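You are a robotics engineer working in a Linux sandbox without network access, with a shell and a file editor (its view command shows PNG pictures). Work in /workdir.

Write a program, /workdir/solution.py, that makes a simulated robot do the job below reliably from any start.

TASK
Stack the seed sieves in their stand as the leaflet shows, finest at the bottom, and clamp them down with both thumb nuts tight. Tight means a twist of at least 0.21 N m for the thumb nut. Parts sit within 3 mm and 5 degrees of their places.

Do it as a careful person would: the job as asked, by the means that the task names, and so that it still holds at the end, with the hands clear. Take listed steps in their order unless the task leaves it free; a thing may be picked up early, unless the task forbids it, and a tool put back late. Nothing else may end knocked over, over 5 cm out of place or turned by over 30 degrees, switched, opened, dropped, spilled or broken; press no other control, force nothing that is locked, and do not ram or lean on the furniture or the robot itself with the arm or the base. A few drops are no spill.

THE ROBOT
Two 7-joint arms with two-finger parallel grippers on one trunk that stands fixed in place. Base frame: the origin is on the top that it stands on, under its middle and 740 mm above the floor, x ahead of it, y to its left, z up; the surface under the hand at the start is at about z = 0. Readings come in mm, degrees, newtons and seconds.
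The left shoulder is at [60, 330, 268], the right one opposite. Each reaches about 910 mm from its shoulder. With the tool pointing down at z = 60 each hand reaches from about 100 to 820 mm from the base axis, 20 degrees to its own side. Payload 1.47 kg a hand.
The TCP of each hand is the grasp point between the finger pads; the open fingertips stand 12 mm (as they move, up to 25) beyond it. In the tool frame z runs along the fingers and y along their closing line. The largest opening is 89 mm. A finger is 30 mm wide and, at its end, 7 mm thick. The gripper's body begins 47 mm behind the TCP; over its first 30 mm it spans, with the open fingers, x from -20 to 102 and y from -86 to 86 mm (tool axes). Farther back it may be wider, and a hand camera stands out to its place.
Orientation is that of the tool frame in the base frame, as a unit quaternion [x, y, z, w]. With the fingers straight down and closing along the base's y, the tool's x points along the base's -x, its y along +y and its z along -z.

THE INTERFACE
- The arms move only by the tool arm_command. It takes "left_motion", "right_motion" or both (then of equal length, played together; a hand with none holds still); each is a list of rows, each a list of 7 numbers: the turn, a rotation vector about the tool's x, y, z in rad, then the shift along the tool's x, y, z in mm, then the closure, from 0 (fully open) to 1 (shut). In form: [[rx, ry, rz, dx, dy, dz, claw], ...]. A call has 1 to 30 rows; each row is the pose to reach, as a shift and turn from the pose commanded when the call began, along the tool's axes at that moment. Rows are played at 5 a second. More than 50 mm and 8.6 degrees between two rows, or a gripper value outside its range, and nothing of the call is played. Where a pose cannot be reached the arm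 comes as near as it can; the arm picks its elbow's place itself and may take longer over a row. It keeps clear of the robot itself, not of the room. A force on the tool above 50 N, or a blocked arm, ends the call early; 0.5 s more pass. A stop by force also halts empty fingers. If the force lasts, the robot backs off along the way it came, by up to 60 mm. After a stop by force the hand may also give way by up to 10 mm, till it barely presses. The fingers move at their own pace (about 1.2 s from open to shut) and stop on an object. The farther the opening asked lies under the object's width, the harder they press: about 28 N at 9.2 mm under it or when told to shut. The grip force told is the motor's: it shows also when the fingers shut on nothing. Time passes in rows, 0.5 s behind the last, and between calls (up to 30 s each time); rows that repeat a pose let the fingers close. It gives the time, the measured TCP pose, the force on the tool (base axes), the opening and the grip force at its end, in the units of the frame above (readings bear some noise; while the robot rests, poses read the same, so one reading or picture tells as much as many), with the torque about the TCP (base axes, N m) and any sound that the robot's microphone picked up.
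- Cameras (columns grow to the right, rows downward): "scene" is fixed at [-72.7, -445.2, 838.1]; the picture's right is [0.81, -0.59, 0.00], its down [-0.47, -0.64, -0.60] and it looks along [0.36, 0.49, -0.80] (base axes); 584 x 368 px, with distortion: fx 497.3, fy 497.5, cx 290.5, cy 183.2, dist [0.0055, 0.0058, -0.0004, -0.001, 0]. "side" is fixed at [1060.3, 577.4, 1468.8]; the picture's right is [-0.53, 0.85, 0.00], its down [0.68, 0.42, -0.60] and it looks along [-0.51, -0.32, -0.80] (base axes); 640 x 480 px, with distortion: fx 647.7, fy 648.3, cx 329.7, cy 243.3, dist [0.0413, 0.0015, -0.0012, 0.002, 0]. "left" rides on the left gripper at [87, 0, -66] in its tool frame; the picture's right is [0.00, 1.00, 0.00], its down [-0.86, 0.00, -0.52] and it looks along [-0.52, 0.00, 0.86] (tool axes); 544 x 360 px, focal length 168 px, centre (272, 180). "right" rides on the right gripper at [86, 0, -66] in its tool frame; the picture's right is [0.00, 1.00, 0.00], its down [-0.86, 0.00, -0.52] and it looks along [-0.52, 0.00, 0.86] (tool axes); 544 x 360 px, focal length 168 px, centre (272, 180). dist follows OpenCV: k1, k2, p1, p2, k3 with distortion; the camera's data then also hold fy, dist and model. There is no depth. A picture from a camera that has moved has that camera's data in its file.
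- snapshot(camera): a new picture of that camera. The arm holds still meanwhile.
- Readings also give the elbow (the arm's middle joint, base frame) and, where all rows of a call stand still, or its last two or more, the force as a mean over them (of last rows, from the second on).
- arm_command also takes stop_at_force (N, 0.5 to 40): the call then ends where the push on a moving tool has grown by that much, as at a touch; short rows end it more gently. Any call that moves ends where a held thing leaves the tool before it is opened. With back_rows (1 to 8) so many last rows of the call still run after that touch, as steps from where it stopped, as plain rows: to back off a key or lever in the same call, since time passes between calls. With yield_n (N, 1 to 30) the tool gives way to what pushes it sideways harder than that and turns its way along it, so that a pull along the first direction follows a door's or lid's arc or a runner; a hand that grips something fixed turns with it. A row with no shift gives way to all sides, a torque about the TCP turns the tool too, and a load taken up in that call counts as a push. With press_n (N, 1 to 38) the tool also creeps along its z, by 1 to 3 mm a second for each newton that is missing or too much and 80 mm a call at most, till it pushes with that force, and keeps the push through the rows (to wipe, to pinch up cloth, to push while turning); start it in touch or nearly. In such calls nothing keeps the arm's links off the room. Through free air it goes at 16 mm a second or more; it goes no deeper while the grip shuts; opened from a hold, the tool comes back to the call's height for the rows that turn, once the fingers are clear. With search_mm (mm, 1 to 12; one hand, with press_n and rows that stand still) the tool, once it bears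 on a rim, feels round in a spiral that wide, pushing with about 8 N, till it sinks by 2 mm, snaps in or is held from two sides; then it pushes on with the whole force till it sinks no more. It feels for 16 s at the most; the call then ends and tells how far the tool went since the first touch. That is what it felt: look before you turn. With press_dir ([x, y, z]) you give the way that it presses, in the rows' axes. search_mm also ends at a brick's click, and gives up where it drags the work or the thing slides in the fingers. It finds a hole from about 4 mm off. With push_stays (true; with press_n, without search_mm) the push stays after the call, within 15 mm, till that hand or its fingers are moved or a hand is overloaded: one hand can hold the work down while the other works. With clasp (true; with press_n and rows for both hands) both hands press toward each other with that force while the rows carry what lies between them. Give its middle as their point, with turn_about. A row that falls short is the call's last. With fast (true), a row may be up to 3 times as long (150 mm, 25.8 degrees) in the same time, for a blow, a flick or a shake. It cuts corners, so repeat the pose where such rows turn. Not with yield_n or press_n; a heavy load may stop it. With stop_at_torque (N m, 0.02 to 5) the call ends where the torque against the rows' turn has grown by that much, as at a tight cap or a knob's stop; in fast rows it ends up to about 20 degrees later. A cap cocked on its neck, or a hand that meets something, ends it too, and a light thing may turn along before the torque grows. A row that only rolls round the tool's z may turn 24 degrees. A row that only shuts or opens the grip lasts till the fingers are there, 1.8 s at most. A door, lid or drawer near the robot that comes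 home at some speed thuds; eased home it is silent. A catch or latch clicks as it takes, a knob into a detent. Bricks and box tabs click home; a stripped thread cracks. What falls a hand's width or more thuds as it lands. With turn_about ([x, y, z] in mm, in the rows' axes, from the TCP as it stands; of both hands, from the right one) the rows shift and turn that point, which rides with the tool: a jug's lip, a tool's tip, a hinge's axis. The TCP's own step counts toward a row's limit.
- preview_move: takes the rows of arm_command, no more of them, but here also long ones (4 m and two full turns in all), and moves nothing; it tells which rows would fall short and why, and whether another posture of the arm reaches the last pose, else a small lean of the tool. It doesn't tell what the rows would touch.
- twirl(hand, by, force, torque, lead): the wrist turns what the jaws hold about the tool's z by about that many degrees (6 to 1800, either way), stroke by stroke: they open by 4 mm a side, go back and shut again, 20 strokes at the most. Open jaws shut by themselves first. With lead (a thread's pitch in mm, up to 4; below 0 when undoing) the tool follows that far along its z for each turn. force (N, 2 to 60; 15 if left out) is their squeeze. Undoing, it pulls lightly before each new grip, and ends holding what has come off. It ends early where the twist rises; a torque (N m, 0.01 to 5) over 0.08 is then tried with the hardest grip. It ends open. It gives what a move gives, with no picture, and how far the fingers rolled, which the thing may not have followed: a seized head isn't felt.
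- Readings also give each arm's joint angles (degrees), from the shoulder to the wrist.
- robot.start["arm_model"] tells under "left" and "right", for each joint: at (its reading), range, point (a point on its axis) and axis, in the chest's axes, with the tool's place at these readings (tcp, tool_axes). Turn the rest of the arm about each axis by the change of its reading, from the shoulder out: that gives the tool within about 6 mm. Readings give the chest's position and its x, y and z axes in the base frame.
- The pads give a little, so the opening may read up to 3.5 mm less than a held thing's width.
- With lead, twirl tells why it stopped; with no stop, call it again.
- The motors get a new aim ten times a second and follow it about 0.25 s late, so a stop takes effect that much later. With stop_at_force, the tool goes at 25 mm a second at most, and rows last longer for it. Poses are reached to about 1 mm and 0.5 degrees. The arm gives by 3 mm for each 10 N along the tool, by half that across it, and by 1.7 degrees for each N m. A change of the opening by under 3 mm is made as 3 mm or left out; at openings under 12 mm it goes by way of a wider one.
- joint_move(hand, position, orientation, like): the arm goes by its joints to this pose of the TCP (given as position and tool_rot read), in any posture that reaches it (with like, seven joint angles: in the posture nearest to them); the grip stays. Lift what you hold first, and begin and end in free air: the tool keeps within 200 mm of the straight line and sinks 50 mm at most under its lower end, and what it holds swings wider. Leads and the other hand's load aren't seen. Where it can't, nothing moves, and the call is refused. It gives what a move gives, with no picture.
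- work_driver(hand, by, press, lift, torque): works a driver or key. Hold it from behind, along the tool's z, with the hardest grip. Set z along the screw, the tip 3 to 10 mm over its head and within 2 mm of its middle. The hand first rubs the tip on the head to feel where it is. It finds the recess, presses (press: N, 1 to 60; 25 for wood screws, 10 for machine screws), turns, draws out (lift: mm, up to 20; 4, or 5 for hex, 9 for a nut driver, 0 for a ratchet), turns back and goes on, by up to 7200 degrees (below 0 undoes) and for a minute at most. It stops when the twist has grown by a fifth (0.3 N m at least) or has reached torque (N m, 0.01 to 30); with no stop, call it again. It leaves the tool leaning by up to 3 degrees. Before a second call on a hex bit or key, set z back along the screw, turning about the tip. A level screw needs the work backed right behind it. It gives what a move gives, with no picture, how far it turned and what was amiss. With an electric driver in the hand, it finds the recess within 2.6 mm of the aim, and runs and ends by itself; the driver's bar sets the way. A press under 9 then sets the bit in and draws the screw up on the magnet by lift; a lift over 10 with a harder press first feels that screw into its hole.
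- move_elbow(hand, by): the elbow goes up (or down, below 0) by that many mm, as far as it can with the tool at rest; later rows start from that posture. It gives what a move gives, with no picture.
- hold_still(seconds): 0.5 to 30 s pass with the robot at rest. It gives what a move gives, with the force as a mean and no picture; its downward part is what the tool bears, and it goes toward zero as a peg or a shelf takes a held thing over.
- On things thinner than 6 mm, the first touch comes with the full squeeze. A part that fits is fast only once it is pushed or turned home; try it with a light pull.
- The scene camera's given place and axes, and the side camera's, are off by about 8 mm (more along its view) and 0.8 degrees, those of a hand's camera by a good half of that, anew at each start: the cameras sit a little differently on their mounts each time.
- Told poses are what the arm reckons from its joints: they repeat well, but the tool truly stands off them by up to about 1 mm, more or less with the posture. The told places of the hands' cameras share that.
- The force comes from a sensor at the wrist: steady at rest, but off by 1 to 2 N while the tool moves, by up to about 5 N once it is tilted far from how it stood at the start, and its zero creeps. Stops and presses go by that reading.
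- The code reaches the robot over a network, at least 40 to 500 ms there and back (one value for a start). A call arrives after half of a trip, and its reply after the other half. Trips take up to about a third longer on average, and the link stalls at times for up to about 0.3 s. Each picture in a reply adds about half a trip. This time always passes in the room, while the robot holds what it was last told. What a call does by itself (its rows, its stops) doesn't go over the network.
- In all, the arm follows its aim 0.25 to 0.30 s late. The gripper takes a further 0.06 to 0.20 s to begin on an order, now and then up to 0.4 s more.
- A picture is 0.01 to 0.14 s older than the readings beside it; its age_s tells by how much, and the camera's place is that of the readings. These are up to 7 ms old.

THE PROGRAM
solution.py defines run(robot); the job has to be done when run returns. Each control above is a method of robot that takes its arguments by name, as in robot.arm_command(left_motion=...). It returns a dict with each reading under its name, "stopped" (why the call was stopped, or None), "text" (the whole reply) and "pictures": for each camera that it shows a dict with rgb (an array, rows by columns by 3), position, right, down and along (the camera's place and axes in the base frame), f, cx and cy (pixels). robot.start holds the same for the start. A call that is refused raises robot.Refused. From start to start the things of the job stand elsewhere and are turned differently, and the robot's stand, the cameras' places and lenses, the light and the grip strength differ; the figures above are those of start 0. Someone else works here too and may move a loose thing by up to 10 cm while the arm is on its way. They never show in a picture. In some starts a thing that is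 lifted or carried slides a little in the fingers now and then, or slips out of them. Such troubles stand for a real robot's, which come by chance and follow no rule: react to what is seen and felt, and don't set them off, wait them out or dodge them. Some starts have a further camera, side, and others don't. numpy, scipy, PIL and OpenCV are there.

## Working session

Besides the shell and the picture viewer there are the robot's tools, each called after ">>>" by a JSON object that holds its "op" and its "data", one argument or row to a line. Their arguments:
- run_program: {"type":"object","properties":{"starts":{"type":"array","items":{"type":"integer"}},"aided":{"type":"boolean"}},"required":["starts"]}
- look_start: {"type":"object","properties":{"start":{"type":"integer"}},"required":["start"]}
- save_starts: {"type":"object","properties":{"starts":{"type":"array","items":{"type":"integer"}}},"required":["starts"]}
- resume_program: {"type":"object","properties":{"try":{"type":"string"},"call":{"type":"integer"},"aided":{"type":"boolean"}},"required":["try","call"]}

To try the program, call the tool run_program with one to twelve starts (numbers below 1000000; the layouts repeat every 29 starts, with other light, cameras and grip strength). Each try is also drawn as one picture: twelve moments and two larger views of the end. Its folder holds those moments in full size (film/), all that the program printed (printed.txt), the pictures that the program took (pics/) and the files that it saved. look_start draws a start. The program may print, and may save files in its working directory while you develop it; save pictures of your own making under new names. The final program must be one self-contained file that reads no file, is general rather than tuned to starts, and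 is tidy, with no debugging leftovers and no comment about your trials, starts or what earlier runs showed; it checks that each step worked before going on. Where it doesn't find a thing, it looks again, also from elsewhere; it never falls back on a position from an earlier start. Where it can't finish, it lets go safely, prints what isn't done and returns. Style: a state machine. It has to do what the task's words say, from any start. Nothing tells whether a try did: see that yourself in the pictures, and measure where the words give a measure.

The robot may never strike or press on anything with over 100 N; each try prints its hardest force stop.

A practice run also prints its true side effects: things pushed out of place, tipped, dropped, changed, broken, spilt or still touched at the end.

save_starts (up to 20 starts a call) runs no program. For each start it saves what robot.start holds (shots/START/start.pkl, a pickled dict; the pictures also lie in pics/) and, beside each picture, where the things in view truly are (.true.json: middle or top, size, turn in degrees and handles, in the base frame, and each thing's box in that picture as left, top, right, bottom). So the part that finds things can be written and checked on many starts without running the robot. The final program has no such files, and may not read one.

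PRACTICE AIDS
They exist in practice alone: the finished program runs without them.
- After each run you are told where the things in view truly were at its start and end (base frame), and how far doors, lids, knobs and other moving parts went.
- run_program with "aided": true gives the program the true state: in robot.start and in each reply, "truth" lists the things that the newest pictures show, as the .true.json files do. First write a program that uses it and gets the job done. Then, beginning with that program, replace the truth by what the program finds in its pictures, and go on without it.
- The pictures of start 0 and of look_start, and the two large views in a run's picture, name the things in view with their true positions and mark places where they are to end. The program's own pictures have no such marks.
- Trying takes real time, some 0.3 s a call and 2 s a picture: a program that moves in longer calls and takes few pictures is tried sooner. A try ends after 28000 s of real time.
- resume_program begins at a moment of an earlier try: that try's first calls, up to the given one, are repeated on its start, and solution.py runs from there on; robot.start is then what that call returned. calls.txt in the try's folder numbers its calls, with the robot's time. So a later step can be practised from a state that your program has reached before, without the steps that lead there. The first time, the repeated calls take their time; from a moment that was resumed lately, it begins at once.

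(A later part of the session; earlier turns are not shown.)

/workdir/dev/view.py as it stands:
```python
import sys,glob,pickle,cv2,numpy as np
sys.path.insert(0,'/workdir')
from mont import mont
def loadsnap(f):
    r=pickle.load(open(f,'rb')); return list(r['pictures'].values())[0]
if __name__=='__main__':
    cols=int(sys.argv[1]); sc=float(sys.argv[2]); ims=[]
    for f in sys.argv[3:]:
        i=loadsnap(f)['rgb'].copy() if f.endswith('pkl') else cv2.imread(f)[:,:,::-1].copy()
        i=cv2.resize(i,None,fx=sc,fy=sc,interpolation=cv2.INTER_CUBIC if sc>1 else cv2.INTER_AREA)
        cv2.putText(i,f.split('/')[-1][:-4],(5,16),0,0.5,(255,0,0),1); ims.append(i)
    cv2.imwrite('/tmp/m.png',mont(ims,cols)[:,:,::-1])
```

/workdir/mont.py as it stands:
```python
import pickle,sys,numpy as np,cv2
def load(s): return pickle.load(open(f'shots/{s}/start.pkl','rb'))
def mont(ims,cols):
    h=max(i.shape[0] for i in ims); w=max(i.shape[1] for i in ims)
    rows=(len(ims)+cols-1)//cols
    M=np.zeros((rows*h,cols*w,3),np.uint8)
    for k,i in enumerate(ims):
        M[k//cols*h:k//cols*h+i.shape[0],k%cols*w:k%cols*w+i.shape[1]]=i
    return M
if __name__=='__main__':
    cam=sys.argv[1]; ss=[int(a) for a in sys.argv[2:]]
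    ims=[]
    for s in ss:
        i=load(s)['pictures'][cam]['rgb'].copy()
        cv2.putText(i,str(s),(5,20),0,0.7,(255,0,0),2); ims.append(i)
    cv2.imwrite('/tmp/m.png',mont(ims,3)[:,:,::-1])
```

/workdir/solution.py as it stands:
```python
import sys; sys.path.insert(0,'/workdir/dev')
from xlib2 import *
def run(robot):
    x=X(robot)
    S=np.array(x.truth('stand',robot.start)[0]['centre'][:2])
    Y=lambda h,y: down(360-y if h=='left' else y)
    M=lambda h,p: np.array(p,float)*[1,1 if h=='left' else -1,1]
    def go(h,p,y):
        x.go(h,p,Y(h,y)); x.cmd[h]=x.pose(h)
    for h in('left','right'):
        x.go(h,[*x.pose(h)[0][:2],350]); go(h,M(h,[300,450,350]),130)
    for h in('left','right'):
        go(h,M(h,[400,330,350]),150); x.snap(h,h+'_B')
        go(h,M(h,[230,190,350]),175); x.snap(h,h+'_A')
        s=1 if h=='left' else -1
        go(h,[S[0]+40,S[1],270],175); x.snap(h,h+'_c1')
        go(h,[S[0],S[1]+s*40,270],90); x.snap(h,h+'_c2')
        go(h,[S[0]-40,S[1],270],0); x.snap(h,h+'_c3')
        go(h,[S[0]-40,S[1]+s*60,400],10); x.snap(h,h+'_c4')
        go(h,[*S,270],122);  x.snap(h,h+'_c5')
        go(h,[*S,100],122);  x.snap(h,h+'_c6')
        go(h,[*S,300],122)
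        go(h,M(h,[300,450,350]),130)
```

View /workdir/start0/pics/000_scene.png

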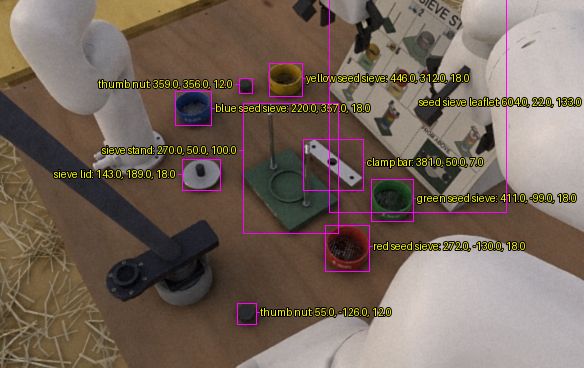

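```bash
cd /workdir && ls runs/011_start1 runs/009_start4 runs/010_start4 runs/007_start0 && python3 dev/view.py 4 0.9 runs/011_start1/snap_*.pkl && python3 - <<'E'
import pickle
r=pickle.load(open('/workdir/runs/011_start1/snap_001_left_B.pkl','rb'))
print(r.keys()); 
for k,v in r['pictures']['left'].items():
    if k!='rgb': print(k,v)
print(r['state'])
print(r['truth'])
st=pickle.load(open('/workdir/shots/0/start.pkl','rb'))
print(st.keys()); print(st['arm_model'])
E
```

```text
runs/007_start0:
calls.txt
film
film.png
pics
printed.txt
snap_001_pan_look.pkl
snap_002_pan_held.pkl
snap_003_pan_high.pkl
snap_004_pan_over.pkl
snap_005_pan_down.pkl
snap_006_pan_after.pkl
snap_007_blue_look.pkl
snap_008_blue_held.pkl
snap_009_blue_high.pkl
snap_010_blue_over.pkl
snap_011_blue_down.pkl
snap_012_blue_after.pkl
snap_013_green_look.pkl
snap_014_green_held.pkl
snap_015_green_high.pkl
snap_016_green_over.pkl
snap_017_green_down.pkl
snap_018_green_after.pkl
snap_019_yellow_look.pkl
snap_020_yellow_held.pkl
snap_021_yellow_high.pkl
snap_022_yellow_over.pkl
snap_023_yellow_down.pkl
snap_024_yellow_after.pkl
snap_025_red_look.pkl
snap_026_red_held.pkl
snap_027_red_high.pkl
snap_028_red_over.pkl
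snap_029_red_down.pkl
snap_030_red_after.pkl
solution.py

runs/009_start4:
calls.txt
film
film.png
pics
printed.txt
snap_001_pan_look.pkl
snap_002_pan_held.pkl
snap_003_pan.pkl
snap_004_pan.pkl
snap_005_pan.pkl
snap_006_blue_look.pkl
snap_007_blue_held.pkl
snap_008_blue.pkl
snap_009_blue.pkl
snap_010_blue.pkl
snap_011_green_look.pkl
snap_012_green_held.pkl
snap_013_green.pkl
snap_014_green.pkl
snap_015_green.pkl
snap_016_yellow_look.pkl
snap_017_yellow_held.pkl
snap_018_yellow.pkl
snap_019_yellow.pkl
snap_020_yellow.pkl
snap_021_red_look.pkl
snap_022_red_held.pkl
snap_023_red.pkl
snap_024_red.pkl
snap_025_red.pkl
snap_026_lid_look.pkl
snap_027_lid_held.pkl
snap_028_lid.pkl
snap_029_lid.pkl
snap_030_lid.pkl
snap_031_bar_look.pkl
snap_032_bar_held.pkl
snap_033_bar.pkl
snap_034_bar.pkl
snap_035_bar.pkl
snap_036_nut_look.pkl
snap_037_nut_held.pkl
snap_038_nut.pkl
snap_039_nut.pkl
snap_040_nut.pkl
snap_041_nut.pkl
snap_042_nut.pkl
snap_043_nut_look.pkl
snap_044_nut_held.pkl
snap_045_nut.pkl
snap_046_nut.pkl
snap_047_nut.pkl
snap_048_nut.pkl
snap_049_nut.pkl
solution.py

runs/010_start4:
calls.txt
film
film.png
pics
printed.txt
snap_001_pan_look.pkl
snap_002_pan_held.pkl
snap_003_pan.pkl
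snap_004_pan.pkl
snap_005_pan.pkl
snap_006_blue_look.pkl
snap_007_blue_held.pkl
snap_008_blue.pkl
snap_009_blue.pkl
snap_010_blue.pkl
snap_011_green_look.pkl
snap_012_green_held.pkl
snap_013_green.pkl
snap_014_green.pkl
snap_015_green.pkl
snap_016_yellow_look.pkl
snap_017_yellow_held.pkl
snap_018_yellow.pkl
snap_019_yellow.pkl
snap_020_yellow.pkl
snap_021_red_look.pkl
snap_022_red_held.pkl
snap_023_red.pkl
snap_024_red.pkl
snap_025_red.pkl
snap_026_lid_look.pkl
snap_027_lid_held.pkl
snap_028_lid.pkl
snap_029_lid.pkl
snap_030_lid.pkl
snap_031_bar_look.pkl
snap_032_bar_held.pkl
snap_033_bar.pkl
snap_034_bar.pkl
snap_035_bar.pkl
snap_036_bar.pkl
snap_037_bar.pkl
snap_038_bar.pkl
snap_039_bar.pkl
snap_040_bar.pkl
snap_041_bar.pkl
snap_042_bar.pkl
snap_043_bar.pkl
snap_044_bar.pkl
snap_045_bar.pkl
snap_046_bar.pkl
snap_047_nut_look.pkl
snap_048_nut_held.pkl
snap_049_nut.pkl
snap_050_nut.pkl
snap_051_nut.pkl
snap_052_nut.pkl
snap_053_nut.pkl
snap_054_nut.pkl
snap_055_nut_look.pkl
snap_056_nut_held.pkl
snap_057_nut.pkl
snap_058_nut.pkl
snap_059_nut.pkl
solution.py

runs/011_start1:
calls.txt
film
film.png
pics
printed.txt
snap_001_left_B.pkl
snap_002_left_A.pkl
snap_003_left_c1.pkl
snap_004_left_c2.pkl
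snap_005_left_c3.pkl
snap_006_left_c4.pkl
snap_007_left_c5.pkl
snap_008_left_c6.pkl
snap_009_right_B.pkl
snap_010_right_A.pkl
snap_011_right_c1.pkl
snap_012_right_c2.pkl
snap_013_right_c3.pkl
snap_014_right_c4.pkl
snap_015_right_c5.pkl
snap_016_right_c6.pkl
solution.py
dict_keys(['stopped', 'text', 'taken', 'truth', 'pictures', 'state'])
position [326.3 288.2 417.4]
right [-0.5    0.866 -0.003]
down [0.7428 0.4306 0.5127]
along [ 0.4454  0.2542 -0.8585]
f 168.1
cx 272.0
cy 180.0
age_s 0.021
{'stopped': None, 'text': "time: 9.3\nleft_position: [400.4, 331.3, 350.1]\nleft_tool_rot: [-0.258, 0.966, -0.002, -0.002]\nleft_ft_force: [-0.3, -0.1, -0.1]\nleft_torque: [0.01, -0.04, 0.0]\nleft_opening: 88.8\nleft_grip_force: 0.1\nleft_joint angles: [28.2, -28.9, -21.3, 121.9, -9.9, 85.5, -139.9]\nleft_elbow: [-17.9, 393.0, 547.8]\nright_position: [300.2, -450.0, 350.0]\nright_tool_rot: [0.424, 0.906, 0.001, 0.001]\nright_ft_force: [0.0, -0.1, 0.1]\nright_torque: [0.02, -0.01, 0.01]\nright_opening: 88.8\nright_grip_force: 0.0\nright_joint angles: [44.2, -61.0, -36.1, 128.5, -32.1, 104.5, -114.2]\nright_elbow: [-87.9, -516.2, 446.9]\nleft joints allow a turn about the tool's z of: [100.0, -360.0]\nchest position: [0.1, -0.1, 267.8]\nchest axes: [[1.0, 0.0, 0.0], [0.0, 1.0, 0.0], [0.0, 0.0, 1.0]]", 'time': 9.3, 'left_position': [400.4, 331.3, 350.1], 'left_tool_rot': [-0.258, 0.966, -0.002, -0.002], 'left_ft_force': [-0.3, -0.1, -0.1], 'left_torque': [0.01, -0.04, 0.0], 'left_opening': 88.8, 'left_grip_force': 0.1, 'left_joint angles': [28.2, -28.9, -21.3, 121.9, -9.9, 85.5, -139.9], 'left_elbow': [-17.9, 393.0, 547.8], 'right_position': [300.2, -450.0, 350.0], 'right_tool_rot': [0.424, 0.906, 0.001, 0.001], 'right_ft_force': [0.0, -0.1, 0.1], 'right_torque': [0.02, -0.01, 0.01], 'right_opening':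 88.8, 'right_grip_force': 0.0, 'right_joint angles': [44.2, -61.0, -36.1, 128.5, -32.1, 104.5, -114.2], 'right_elbow': [-87.9, -516.2, 446.9], "left joints allow a turn about the tool's z of": [100.0, -360.0], 'chest position': [0.1, -0.1, 267.8], 'chest axes': [[1.0, 0.0, 0.0], [0.0, 1.0, 0.0], [0.0, 0.0, 1.0]], 'truth': [{'name': 'catch pan', 'centre': [339.0, -347.0, 18.0], 'size': [78.0, 78.0, 36.0], 'yaw': 89.0, 'tilt': 0, 'foot_top_z': [0.0, 36.0]}, {'name': 'blue seed sieve', 'centre': [233.0, 282.0, 18.0], 'size': [78.0, 78.0, 36.0], 'yaw': 46.0, 'tilt': 0, 'foot_top_z': [0.0, 36.0]}, {'name': 'green seed sieve', 'centre': [357.0, -150.0, 18.0], 'size': [78.0, 78.0, 36.0], 'yaw': 79.0, 'tilt': 0, 'foot_top_z': [0.0, 36.0]}, {'name': 'yellow seed sieve', 'centre': [426.0, 235.0, 18.0], 'size': [78.0, 78.0, 36.0], 'yaw': -20.0, 'tilt': 0, 'foot_top_z': [0.0, 36.0]}, {'name': 'red seed sieve', 'centre': [106.0, -84.0, 18.0], 'size': [78.0, 78.0, 36.0], 'yaw': 44.0, 'tilt': 0, 'foot_top_z': [0.0, 36.0]}, {'name': 'sieve lid', 'centre': [454.0, 69.0, 18.0], 'size': [78.0, 78.0, 35.0], 'yaw': 177.0, 'tilt': 0, 'foot_top_z': [0.0, 35.0]}, {'name': 'clamp bar', 'centre': [125.0, 100.0, 7.0], 'size': [144.0, 32.0, 14.0], 'yaw': 145.0, 'tilt': 0, 'foot_top_z': [0.0, 14.0]}, {'name': 'thumb nut', 'centre': [81.0, -220.0, 12.0], 'size': [32.0, 32.0, 23.0], 'yaw': 147.0, 'tilt': 0, 'foot_top_z': [0.0, 23.0]}, {'name': 'thumb nut', 'centre': [343.0, 400.0, 12.0], 'size': [32.0, 32.0, 23.0], 'yaw': 41.0, 'tilt': 0, 'foot_top_z': [0.0, 23.0]}, {'name': 'sieve stand', 'centre': [320.0, 50.0, 100.0], 'size': [170.0, 120.0, 200.0], 'yaw': -90.0, 'tilt': 0, 'foot_top_z': [0.0, 200.0]}]}
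[{'name': 'catch pan', 'centre': [339.0, -347.0, 18.0], 'size': [78.0, 78.0, 36.0], 'yaw': 89.0, 'tilt': 0, 'foot_top_z': [0.0, 36.0]}, {'name': 'blue seed sieve', 'centre': [233.0, 282.0, 18.0], 'size': [78.0, 78.0, 36.0], 'yaw': 46.0, 'tilt': 0, 'foot_top_z': [0.0, 36.0]}, {'name': 'green seed sieve', 'centre': [357.0, -150.0, 18.0], 'size': [78.0, 78.0, 36.0], 'yaw': 79.0, 'tilt': 0, 'foot_top_z': [0.0, 36.0]}, {'name': 'yellow seed sieve', 'centre': [426.0, 235.0, 18.0], 'size': [78.0, 78.0, 36.0], 'yaw': -20.0, 'tilt': 0, 'foot_top_z': [0.0, 36.0]}, {'name': 'red seed sieve', 'centre': [106.0, -84.0, 18.0], 'size': [78.0, 78.0, 36.0], 'yaw': 44.0, 'tilt': 0, 'foot_top_z': [0.0, 36.0]}, {'name': 'sieve lid', 'centre': [454.0, 69.0, 18.0], 'size': [78.0, 78.0, 35.0], 'yaw': 177.0, 'tilt': 0, 'foot_top_z': [0.0, 35.0]}, {'name': 'clamp bar', 'centre': [125.0, 100.0, 7.0], 'size': [144.0, 32.0, 14.0], 'yaw': 145.0, 'tilt': 0, 'foot_top_z': [0.0, 14.0]}, {'name': 'thumb nut', 'centre': [81.0, -220.0, 12.0], 'size': [32.0, 32.0, 23.0], 'yaw': 147.0, 'tilt': 0, 'foot_top_z': [0.0, 23.0]}, {'name': 'thumb nut', 'centre': [343.0, 400.0, 12.0], 'size': [32.0, 32.0, 23.0], 'yaw': 41.0, 'tilt': 0, 'foot_top_z': [0.0, 23.0]}, {'name': 'sieve stand', 'centre': [320.0, 50.0, 100.0], 'size': [170.0, 120.0, 200.0], 'yaw': -90.0, 'tilt': 0, 'foot_top_z': [0.0, 200.0]}]
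dict_keys(['stopped', 'text', 'time', 'left_position', 'left_tool_rot', 'left_ft_force', 'left_torque', 'left_opening', 'left_grip_force', 'left_joint angles', 'left_elbow', 'right_position', 'right_tool_rot', 'right_ft_force', 'right_torque', 'right_opening', 'right_grip_force', 'right_joint angles', 'right_elbow', 'chest position', 'chest axes', 'pictures', 'arm_model'])
{'left': {'at': [40.74, -7.17, -11.64, 117.8, -1.52, 69.24, -150.27], 'range': [[-175.0, 175.0], [-116.0, 118.0], [-175.0, 175.0], [-3.0, 181.0], [-175.0, 175.0], [-95.0, 178.0], [-175.0, 175.0]], 'point': [[60.0, 330.0, 0.0], [60.0, 330.0, 0.0], [32.3, 353.9, 290.7], [77.9, 328.6, 297.2], [380.8, 157.9, 248.1], [380.8, 157.9, 248.1], [446.8, 120.2, 151.1]], 'axis': [[0.0, 0.0, -1.0], [0.6527, 0.7576, 0.0], [0.0945, -0.0815, -0.9922], [0.4876, 0.8727, -0.0252], [-0.8119, 0.4638, 0.3546], [0.4959, 0.8684, -0.0004], [0.0003, 0.0003, 1.0]], 'slides': [False, False, False, False, False, False, False], 'tcp': [446.7, 120.2, 1.3], 'tool_axes': [[-1.0, 0.0001, 0.0003], [0.0001, 1.0, -0.0003], [-0.0003, -0.0003, -1.0]]}, 'right': {'at': [82.52, -24.21, -50.26, 122.05, -19.08, 74.82, -139.92], 'range': [[-175.0, 175.0], [-116.0, 118.0], [-175.0, 175.0], [-3.0, 181.0], [-175.0, 175.0], [-95.0, 178.0], [-175.0, 175.0]], 'point': [[60.0, -330.0, 0.0], [60.0, -330.0, 0.0], [44.4, -449.1, 267.3], [88.4, -424.0, 281.0], [372.4, -218.4, 262.0], [372.4, -218.4, 262.0], [430.6, -169.5, 165.0]], 'axis': [[0.0, 0.0, 1.0], [-0.9915, 0.1301, 0.0], [-0.0534, -0.4066, 0.912], [-0.5426, 0.7786, 0.3154], [0.7388, 0.6209, -0.2619], [-0.6434, 0.7655, -0.0001], [0.0001, 0.0, -1.0]], 'slides': [False, False, False, False, False, False, False], 'tcp': [430.6, -169.5, 15.2], 'tool_axes': [[-1.0, 0.0005, -0.0001], [0.0005, 1.0, 0.0],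 [0.0001, 0.0, -1.0]]}}
```

View /tmp/m.png

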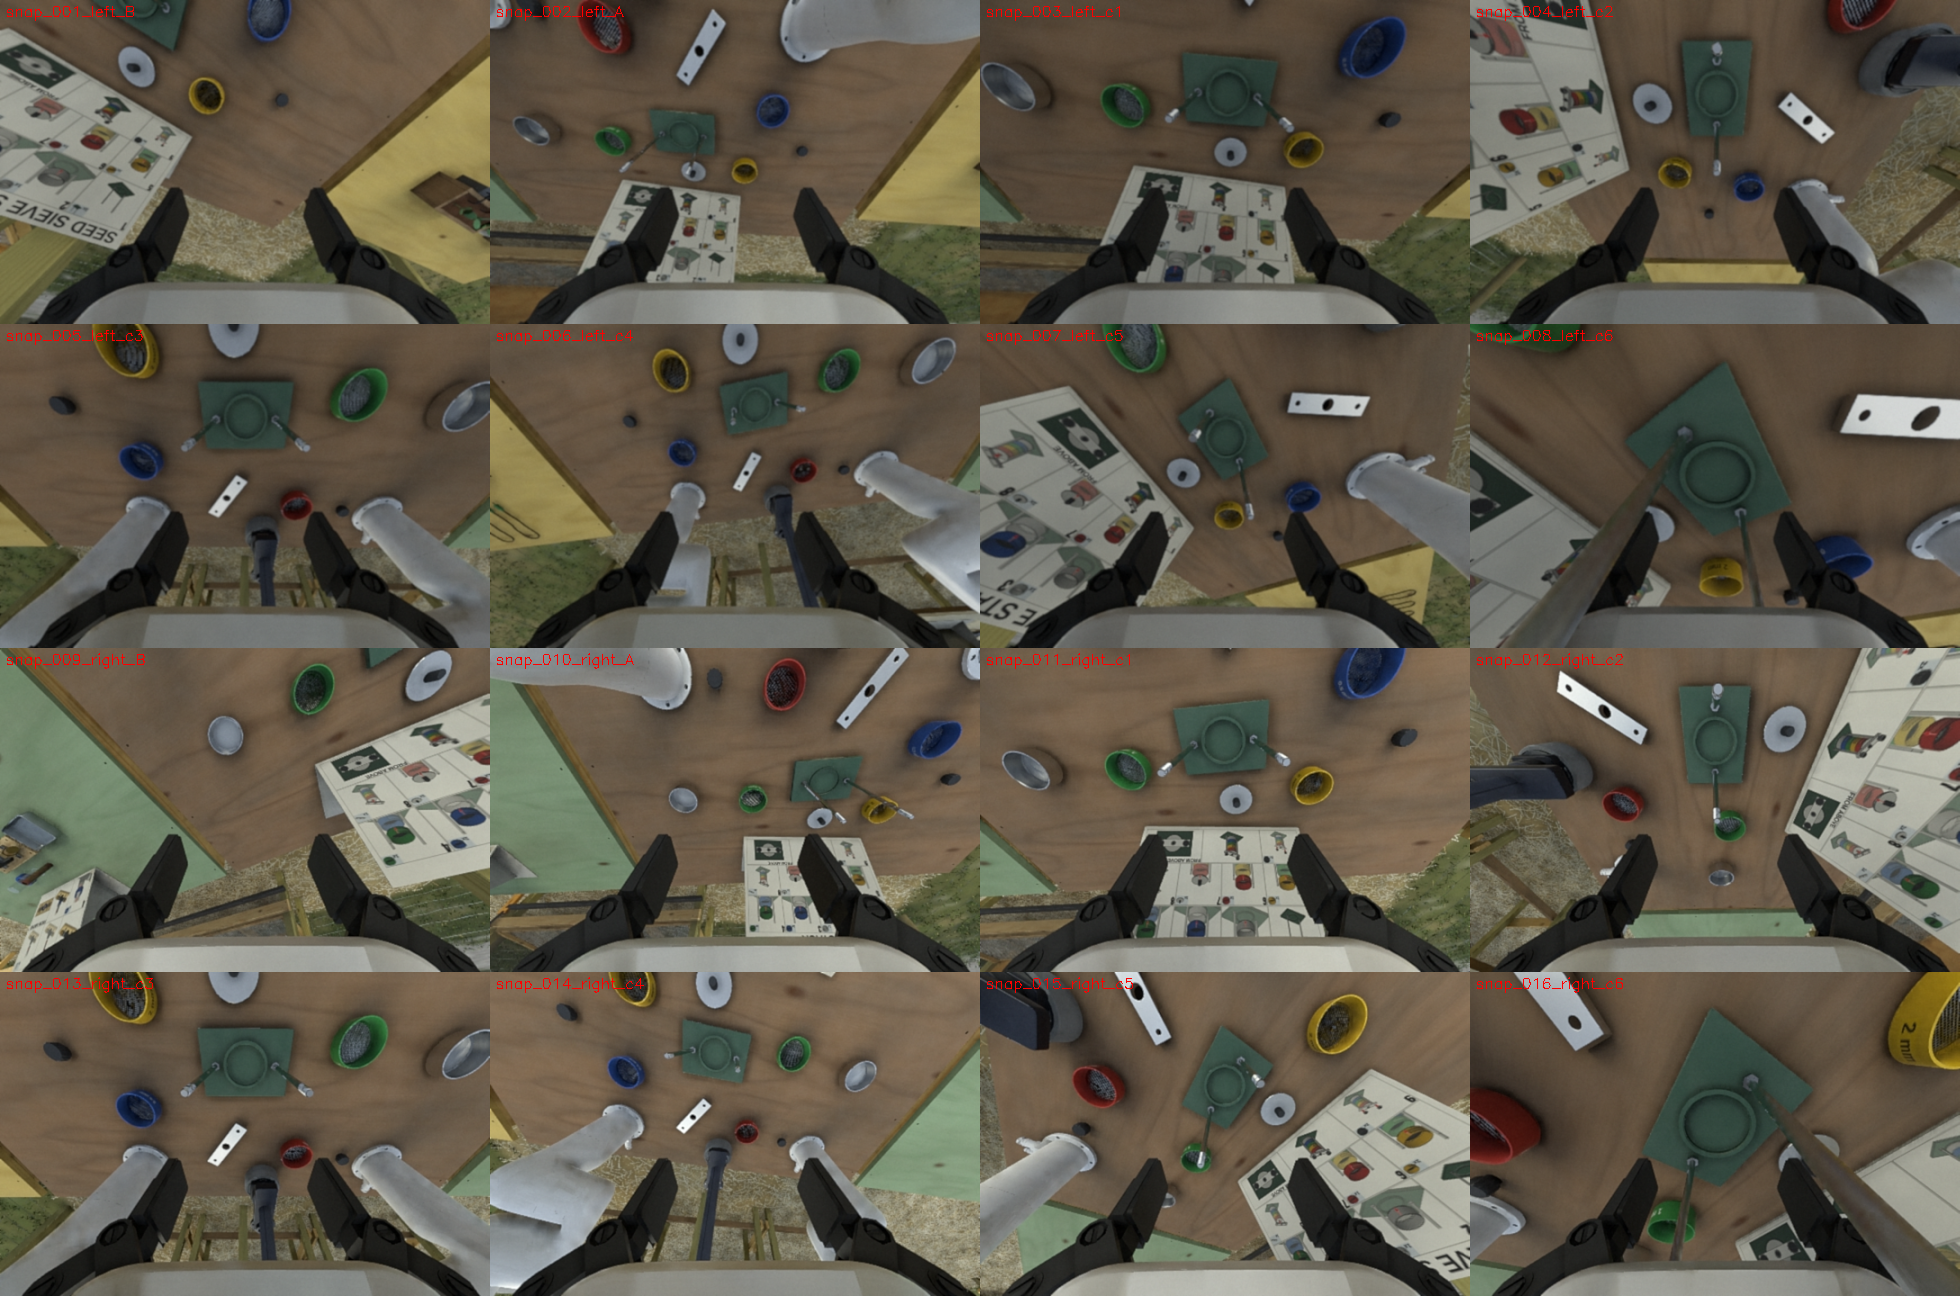

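```bash
cd /workdir && r=runs/010_start4; python3 dev/view.py 3 1.2 $r/snap_001_pan_look.pkl $r/snap_002_pan_held.pkl $r/snap_003_pan.pkl $r/snap_006_blue_look.pkl $r/snap_007_blue_held.pkl $r/snap_023_red.pkl $r/snap_026_lid_look.pkl $r/snap_027_lid_held.pkl $r/snap_028_lid.pkl $r/snap_031_bar_look.pkl $r/snap_032_bar_held.pkl $r/snap_033_bar.pkl; cp /tmp/m.png /tmp/m1.png; sed -n 1,80p $r/solution.py
```

```text
import sys; sys.path.insert(0,'/workdir/dev')
from xlib2 import *
def run(robot):
    x=X(robot)
    T={n:x.truth(n,robot.start) for n in('pan','blue','green','yellow','red','lid','bar','nut','stand')}
    S=np.array(T['stand'][0]['centre'][:2])
    park={'left':([330,400,300],down(238)),'right':([330,-400,300],down(122))}
    for h in park: x.go(h,*park[h])
    bot=16
    for n,h in[('pan','right'),('blue','left'),('green','right'),('yellow','left'),('red','right'),('lid','left')]:
        print(n)
        g=37 if n=='lid' else 28
        c=np.array(T[n][0]['centre'][:2]); R=down(122 if h=='right' else 238)
        x.go(h,[*c,260],down(180) if n=='yellow' else R); x.go(h,[*c,80],claw=0.5 if n=='lid' else 0); x.snap(h,n+'_look'); x.go(h,[*c,g],step=15); x.go(h,claw=1,hold=3); x.snap(h,n+'_held'); print(x.last[h+'_opening'])
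        x.go(h,[*c,260]); x.go(h,[*S,260],R); x.go(h,[*S,bot+g+20]); x.tr(n,h)
        for off in ([(5,0),(4,0),(3,0),(-3,0),(-4,0)] if n in('lid',) else [])+[(0,0)]:
            x.go(h,[*(S+off),bot+g+11]);
            x.go(h,[*(S+off),bot+g-5],step=2,stop_at_force=4)
        x.tr(n,h)
        x.go(h,claw=0.5 if n=='lid' else 0,hold=1); x.go(h,[*S,260]); x.tr(n,h)
        x.go(h,*park[h])
        bot+=30
    h='left'; b=T['bar'][0]; c=np.array(b['centre'][:2]); yaw=b['yaw']%180+180
    R=down(yaw); x.go(h,[*c,260],R); x.go(h,[*c,80],claw=0.4); x.snap(h,'bar_look'); x.go(h,[*c,27],step=15); x.go(h,claw=1,hold=3); x.snap(h,'bar_held'); print(x.last[h+'_opening'])
    x.go(h,[*c,260]); x.go(h,[*S,260],down(270)); x.go(h,[*S,237]); x.tr('bar',h)
    for off in [(3,0),(2,0),(-2,0),(-3,0),(0,3),(0,2),(0,-2),(0,-3),(1,0),(-1,0),(0,0)]:
        x.go(h,[*(S+off),232]);
        x.go(h,[*(S+off),195],step=2,stop_at_force=4); print(off); x.tr('bar',h)
    x.tr('bar',h)
    x.go(h,claw=0.4,hold=1); x.go(h,[*S,270]); x.tr('bar',h); x.go(h,*park[h])
    for t in T['nut']:
        c=np.array(t['centre'][:2]); h='left' if c[1]>0 else 'right'; R=down(270 if h=='left' else 90); Q=S+[0,57 if h=='left' else -57]
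        x.go(h,[*c,260],R); x.go(h,[*c,80],claw=0.4); x.snap(h,'nut_look'); x.go(h,[*c,30],step=15); x.go(h,claw=1,hold=3); x.snap(h,'nut_held'); print(x.last[h+'_opening'])
        x.go(h,[*c,260]); x.go(h,[*Q,260]); x.go(h,[*Q,238]); x.tr('nut',h)
        for off in [(4,0),(3,0),(2,0),(1,0),(-2,0),(0,0)]:
            x.go(h,[*(Q+off),235]);
            x.go(h,[*(Q+off),215],step=1,stop_at_force=4)
        x.tr('nut',h)
        x.quiet=False
        for k in range(5):
            x.call('twirl',h,by=720,lead=1.5,torque=0.3); x.tr('nut',h)
            if x.last['stopped']: break
        x.quiet=True
        x.go(h,claw=0.3,hold=1); x.go(h,[*Q,280]); x.go(h,*park[h])
```

View /tmp/m1.png

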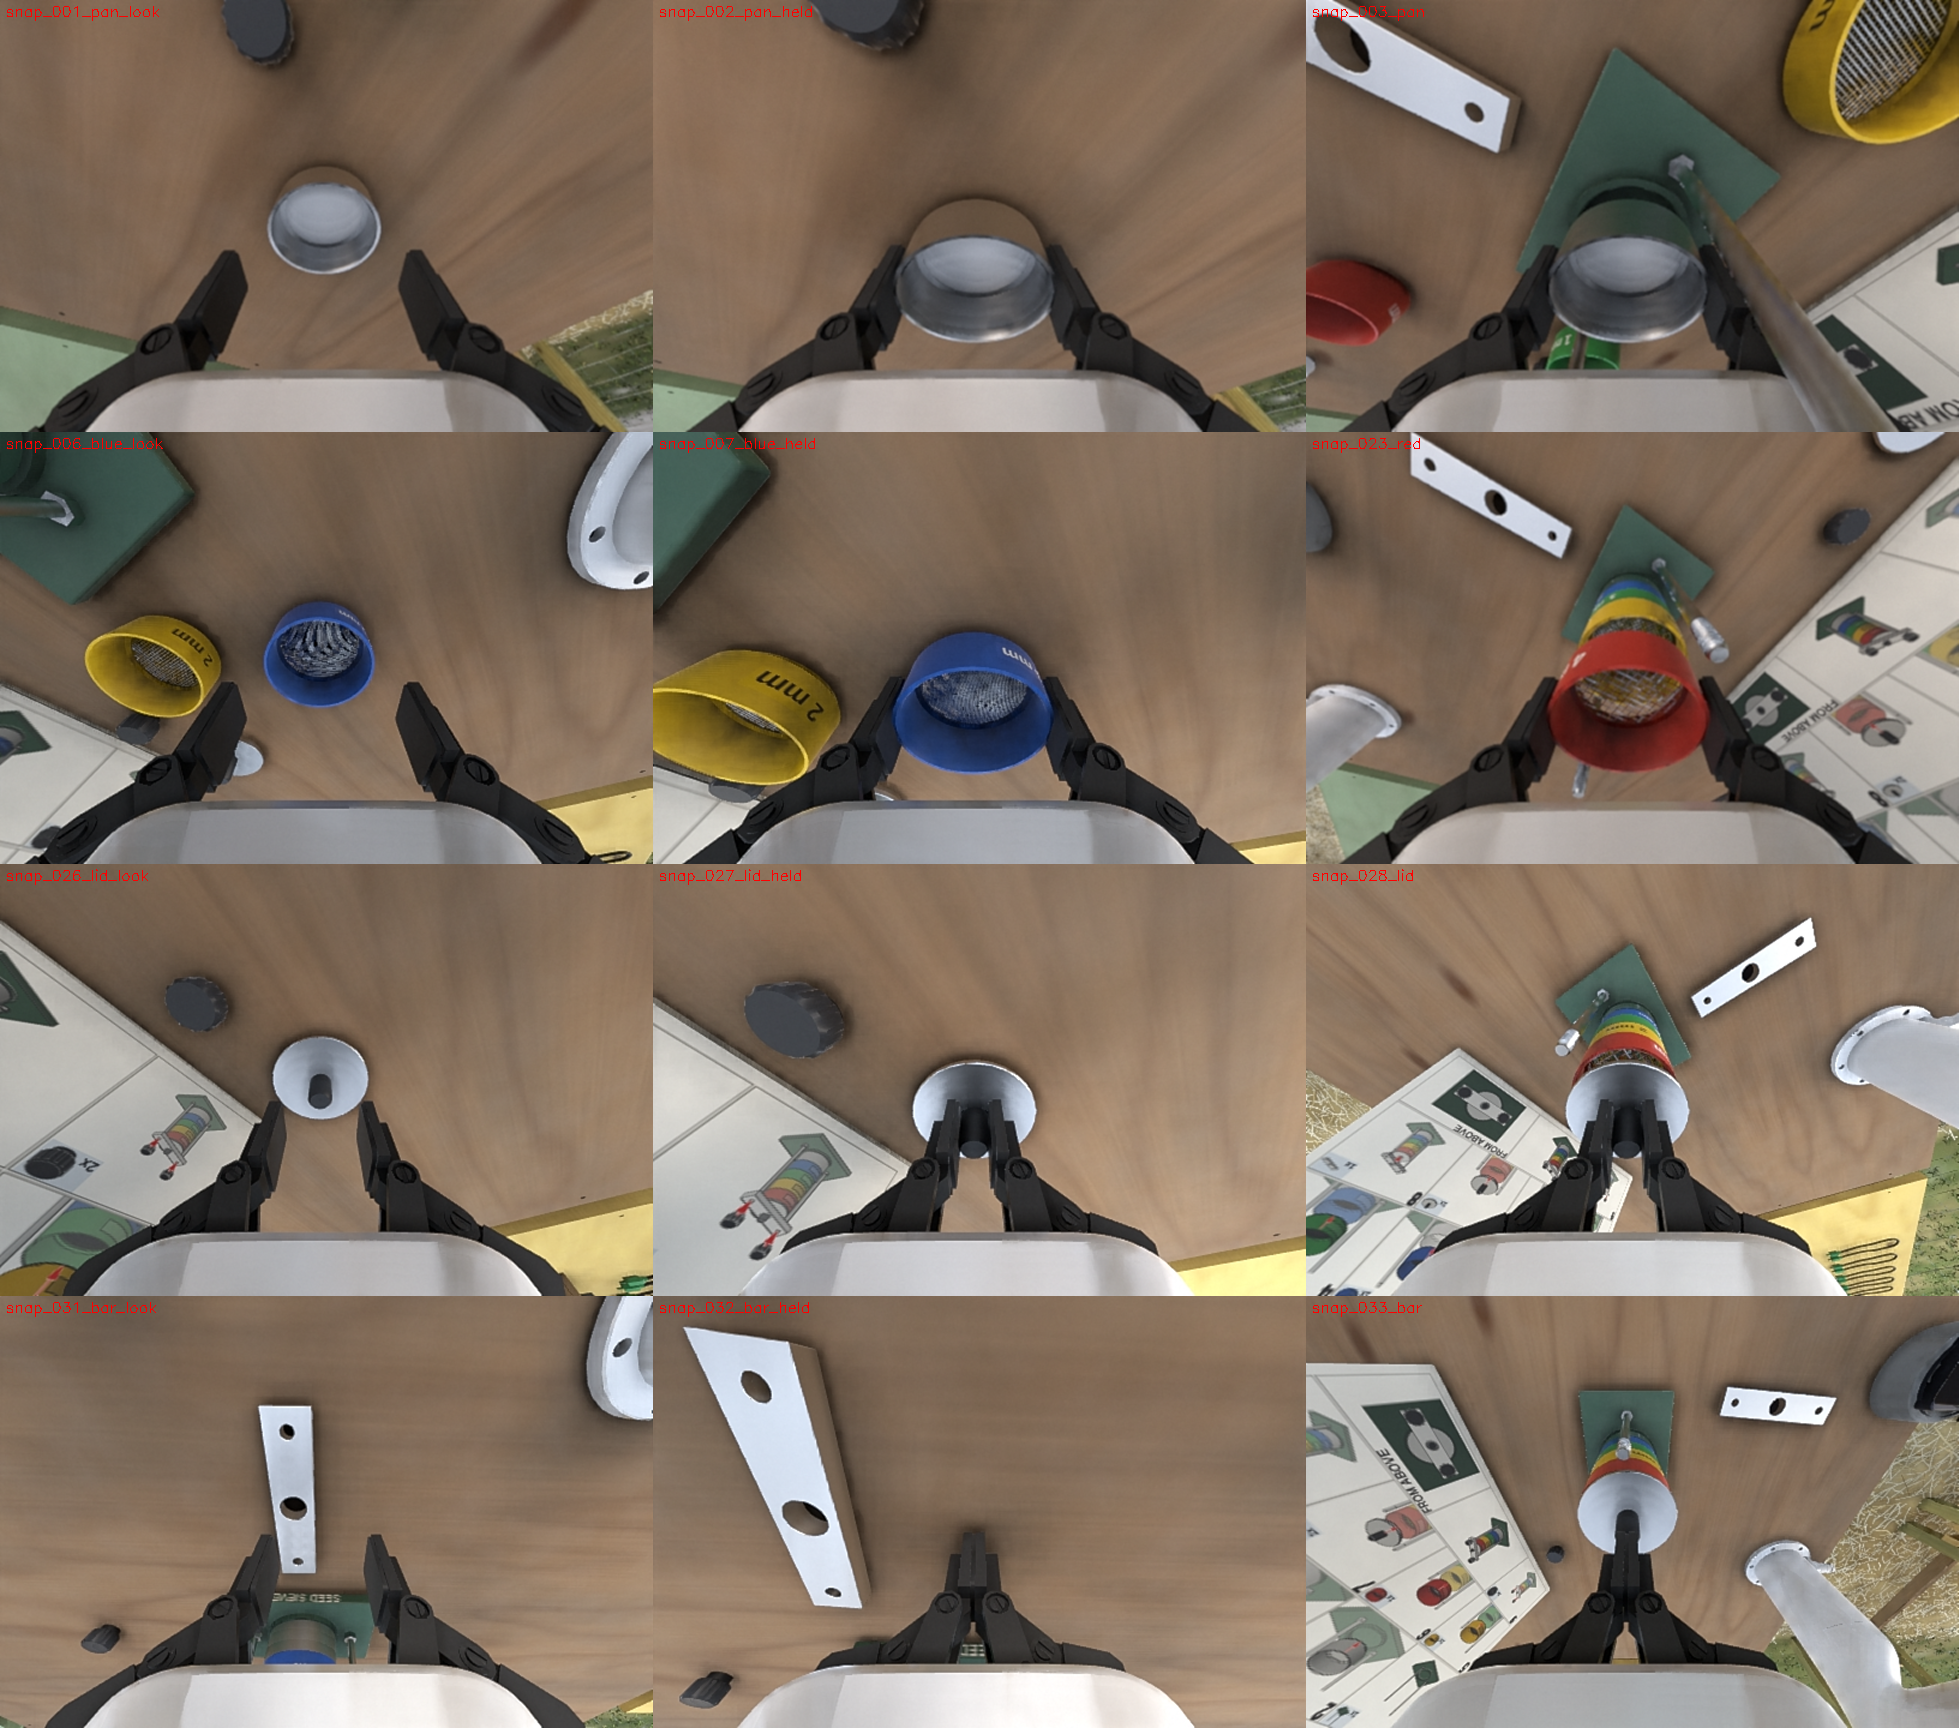

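```bash
cd /workdir && r=runs/009_start4; python3 dev/view.py 3 1.2 $r/snap_031_bar_look.pkl $r/snap_032_bar_held.pkl $r/snap_033_bar.pkl $r/snap_036_nut_look.pkl $r/snap_037_nut_held.pkl $r/snap_038_nut.pkl; cp /tmp/m.png /tmp/m1.png
```

```text
(no output)
```

View /tmp/m1.png

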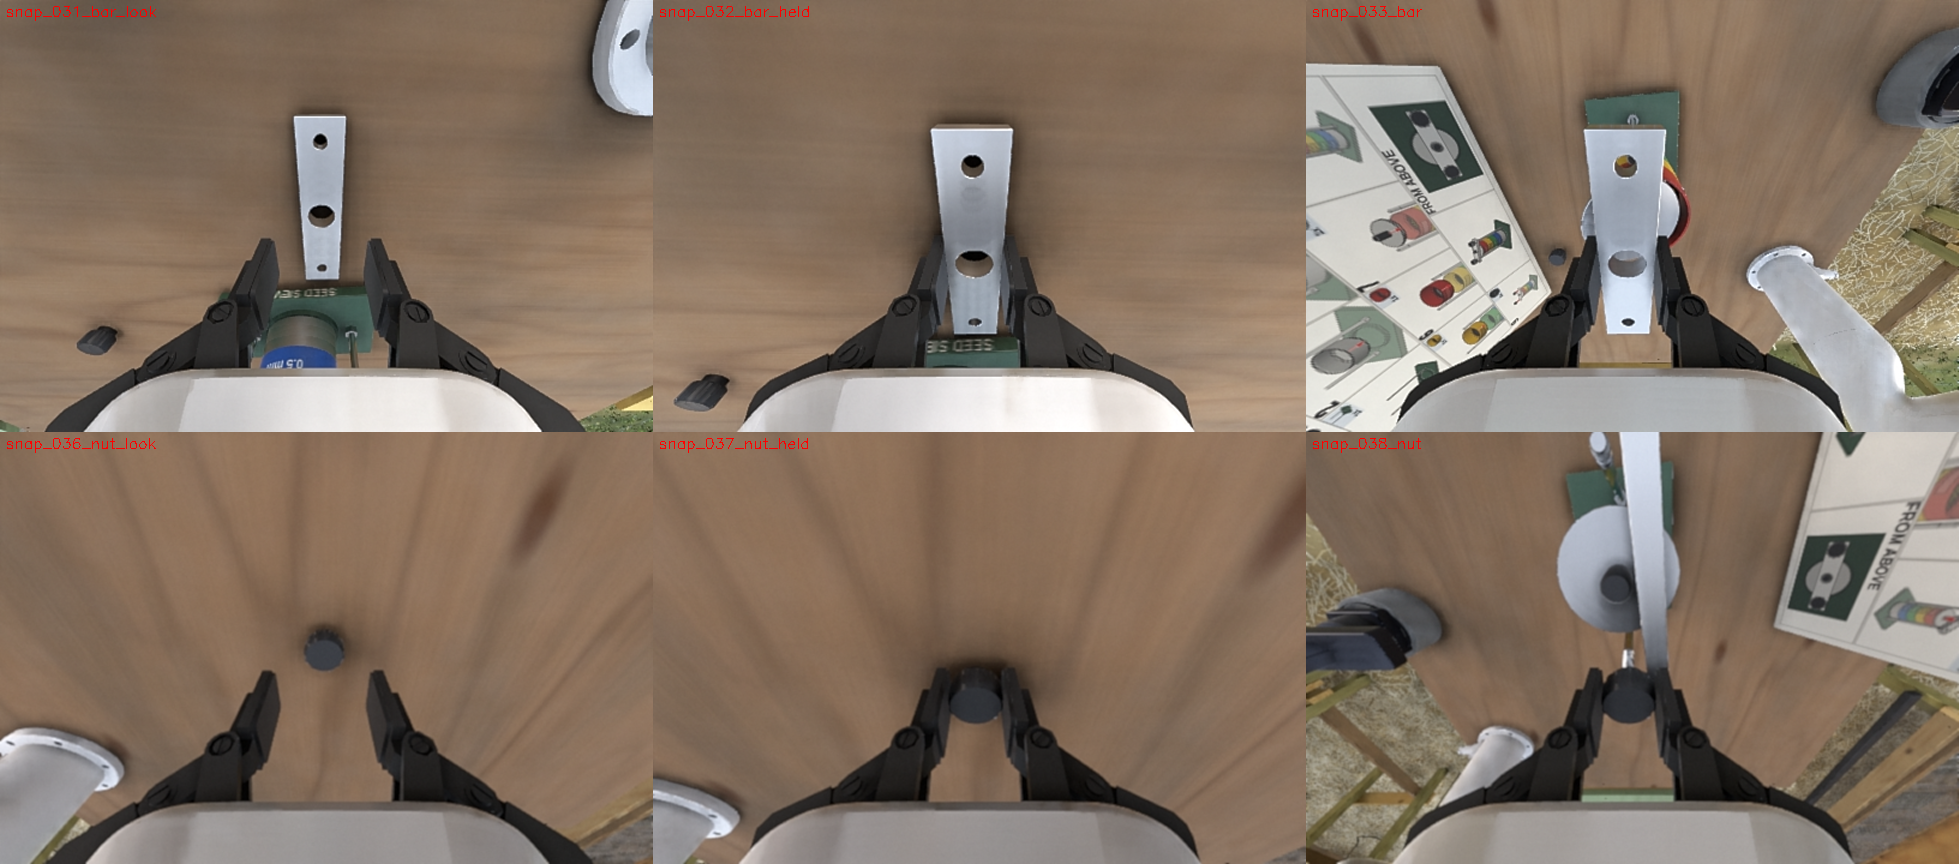

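```bash
mkdir -p /workdir/dev && cd /workdir && cat > dev/t_label.py <<'E'
import sys,glob,pickle; sys.path[:0]=['/workdir','/workdir/dev']
import numpy as np, cv2
from mont import mont
HUES=dict(wood=(0,0),grey=(-.23,.26),blue=(-.67,.84),green=(-.94,-.41),yellow=(.04,-1.1),red=(.9,.05),stand=(-.46,.10))
col=np.array([(120,80,40),(220,220,220),(0,0,255),(0,255,0),(255,255,0),(255,0,0),(0,110,90)],np.uint8)
def lab(rgb):
    s=cv2.GaussianBlur(rgb.astype(np.float32),(0,0),0.7)+2
    hue=np.log(s[...,[0,2]]/s[...,1:2]); w=np.array([.22,-.23])
    top=hue[:260:2,::2].reshape(-1,2); g=s[:260:2,::2,1].ravel()
    for r in(.16,.1,.07):
        m=np.linalg.norm(top-w,axis=1)<r; w=np.median(top[m],0)
    G=np.median(g[m]); hue=hue-w
    d=np.stack([((hue-h)**2).sum(-1) for h in HUES.values()])
    L=d.argmin(0); o=col[L]; dark=(np.log(s[...,1]/G)<-.15)&(L==1); o[dark]=(60,60,60)
    return o,w,G
ims=[]
for s in (1,2,3,5,8,9,11,12,13,10):
    for n in('002_left_A','010_right_A'):
        c=list(pickle.load(open(f'runs/011_start{s}/snap_{n}.pkl','rb'))['pictures'].values())[0]
        o,w,G=lab(c['rgb']); print(s,n,w.round(2),G)
        ims.append(o[:260])
cv2.imwrite('/tmp/m.png',mont(ims,4)[:,:,::-1])
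E
python3 dev/t_label.py
```

```text
1 002_left_A [ 0.18 -0.23] 79.84877
1 010_right_A [ 0.17 -0.23] 91.25824
2 002_left_A [ 0.23 -0.24] 102.198456
2 010_right_A [ 0.23 -0.22] 95.552505
3 002_left_A [ 0.27 -0.29] 98.99048
3 010_right_A [ 0.23 -0.23] 115.314865
5 002_left_A [ 0.21 -0.25] 116.166595
5 010_right_A [ 0.28 -0.28] 105.32135
8 002_left_A [ 0.28 -0.28] 115.50659
8 010_right_A [ 0.25 -0.27] 102.297905
9 002_left_A [ 0.16 -0.22] 108.77312
9 010_right_A [ 0.21 -0.23] 110.59199
11 002_left_A [ 0.25 -0.24] 116.37223
11 010_right_A [ 0.21 -0.25] 105.35434
12 002_left_A [ 0.26 -0.26] 88.24634
12 010_right_A [ 0.23 -0.25] 97.03731
13 002_left_A [ 0.27 -0.27] 91.55351
13 010_right_A [ 0.25 -0.26] 83.325455
10 002_left_A [ 0.21 -0.21] 92.01099
10 010_right_A [ 0.17 -0.16] 97.79144
```

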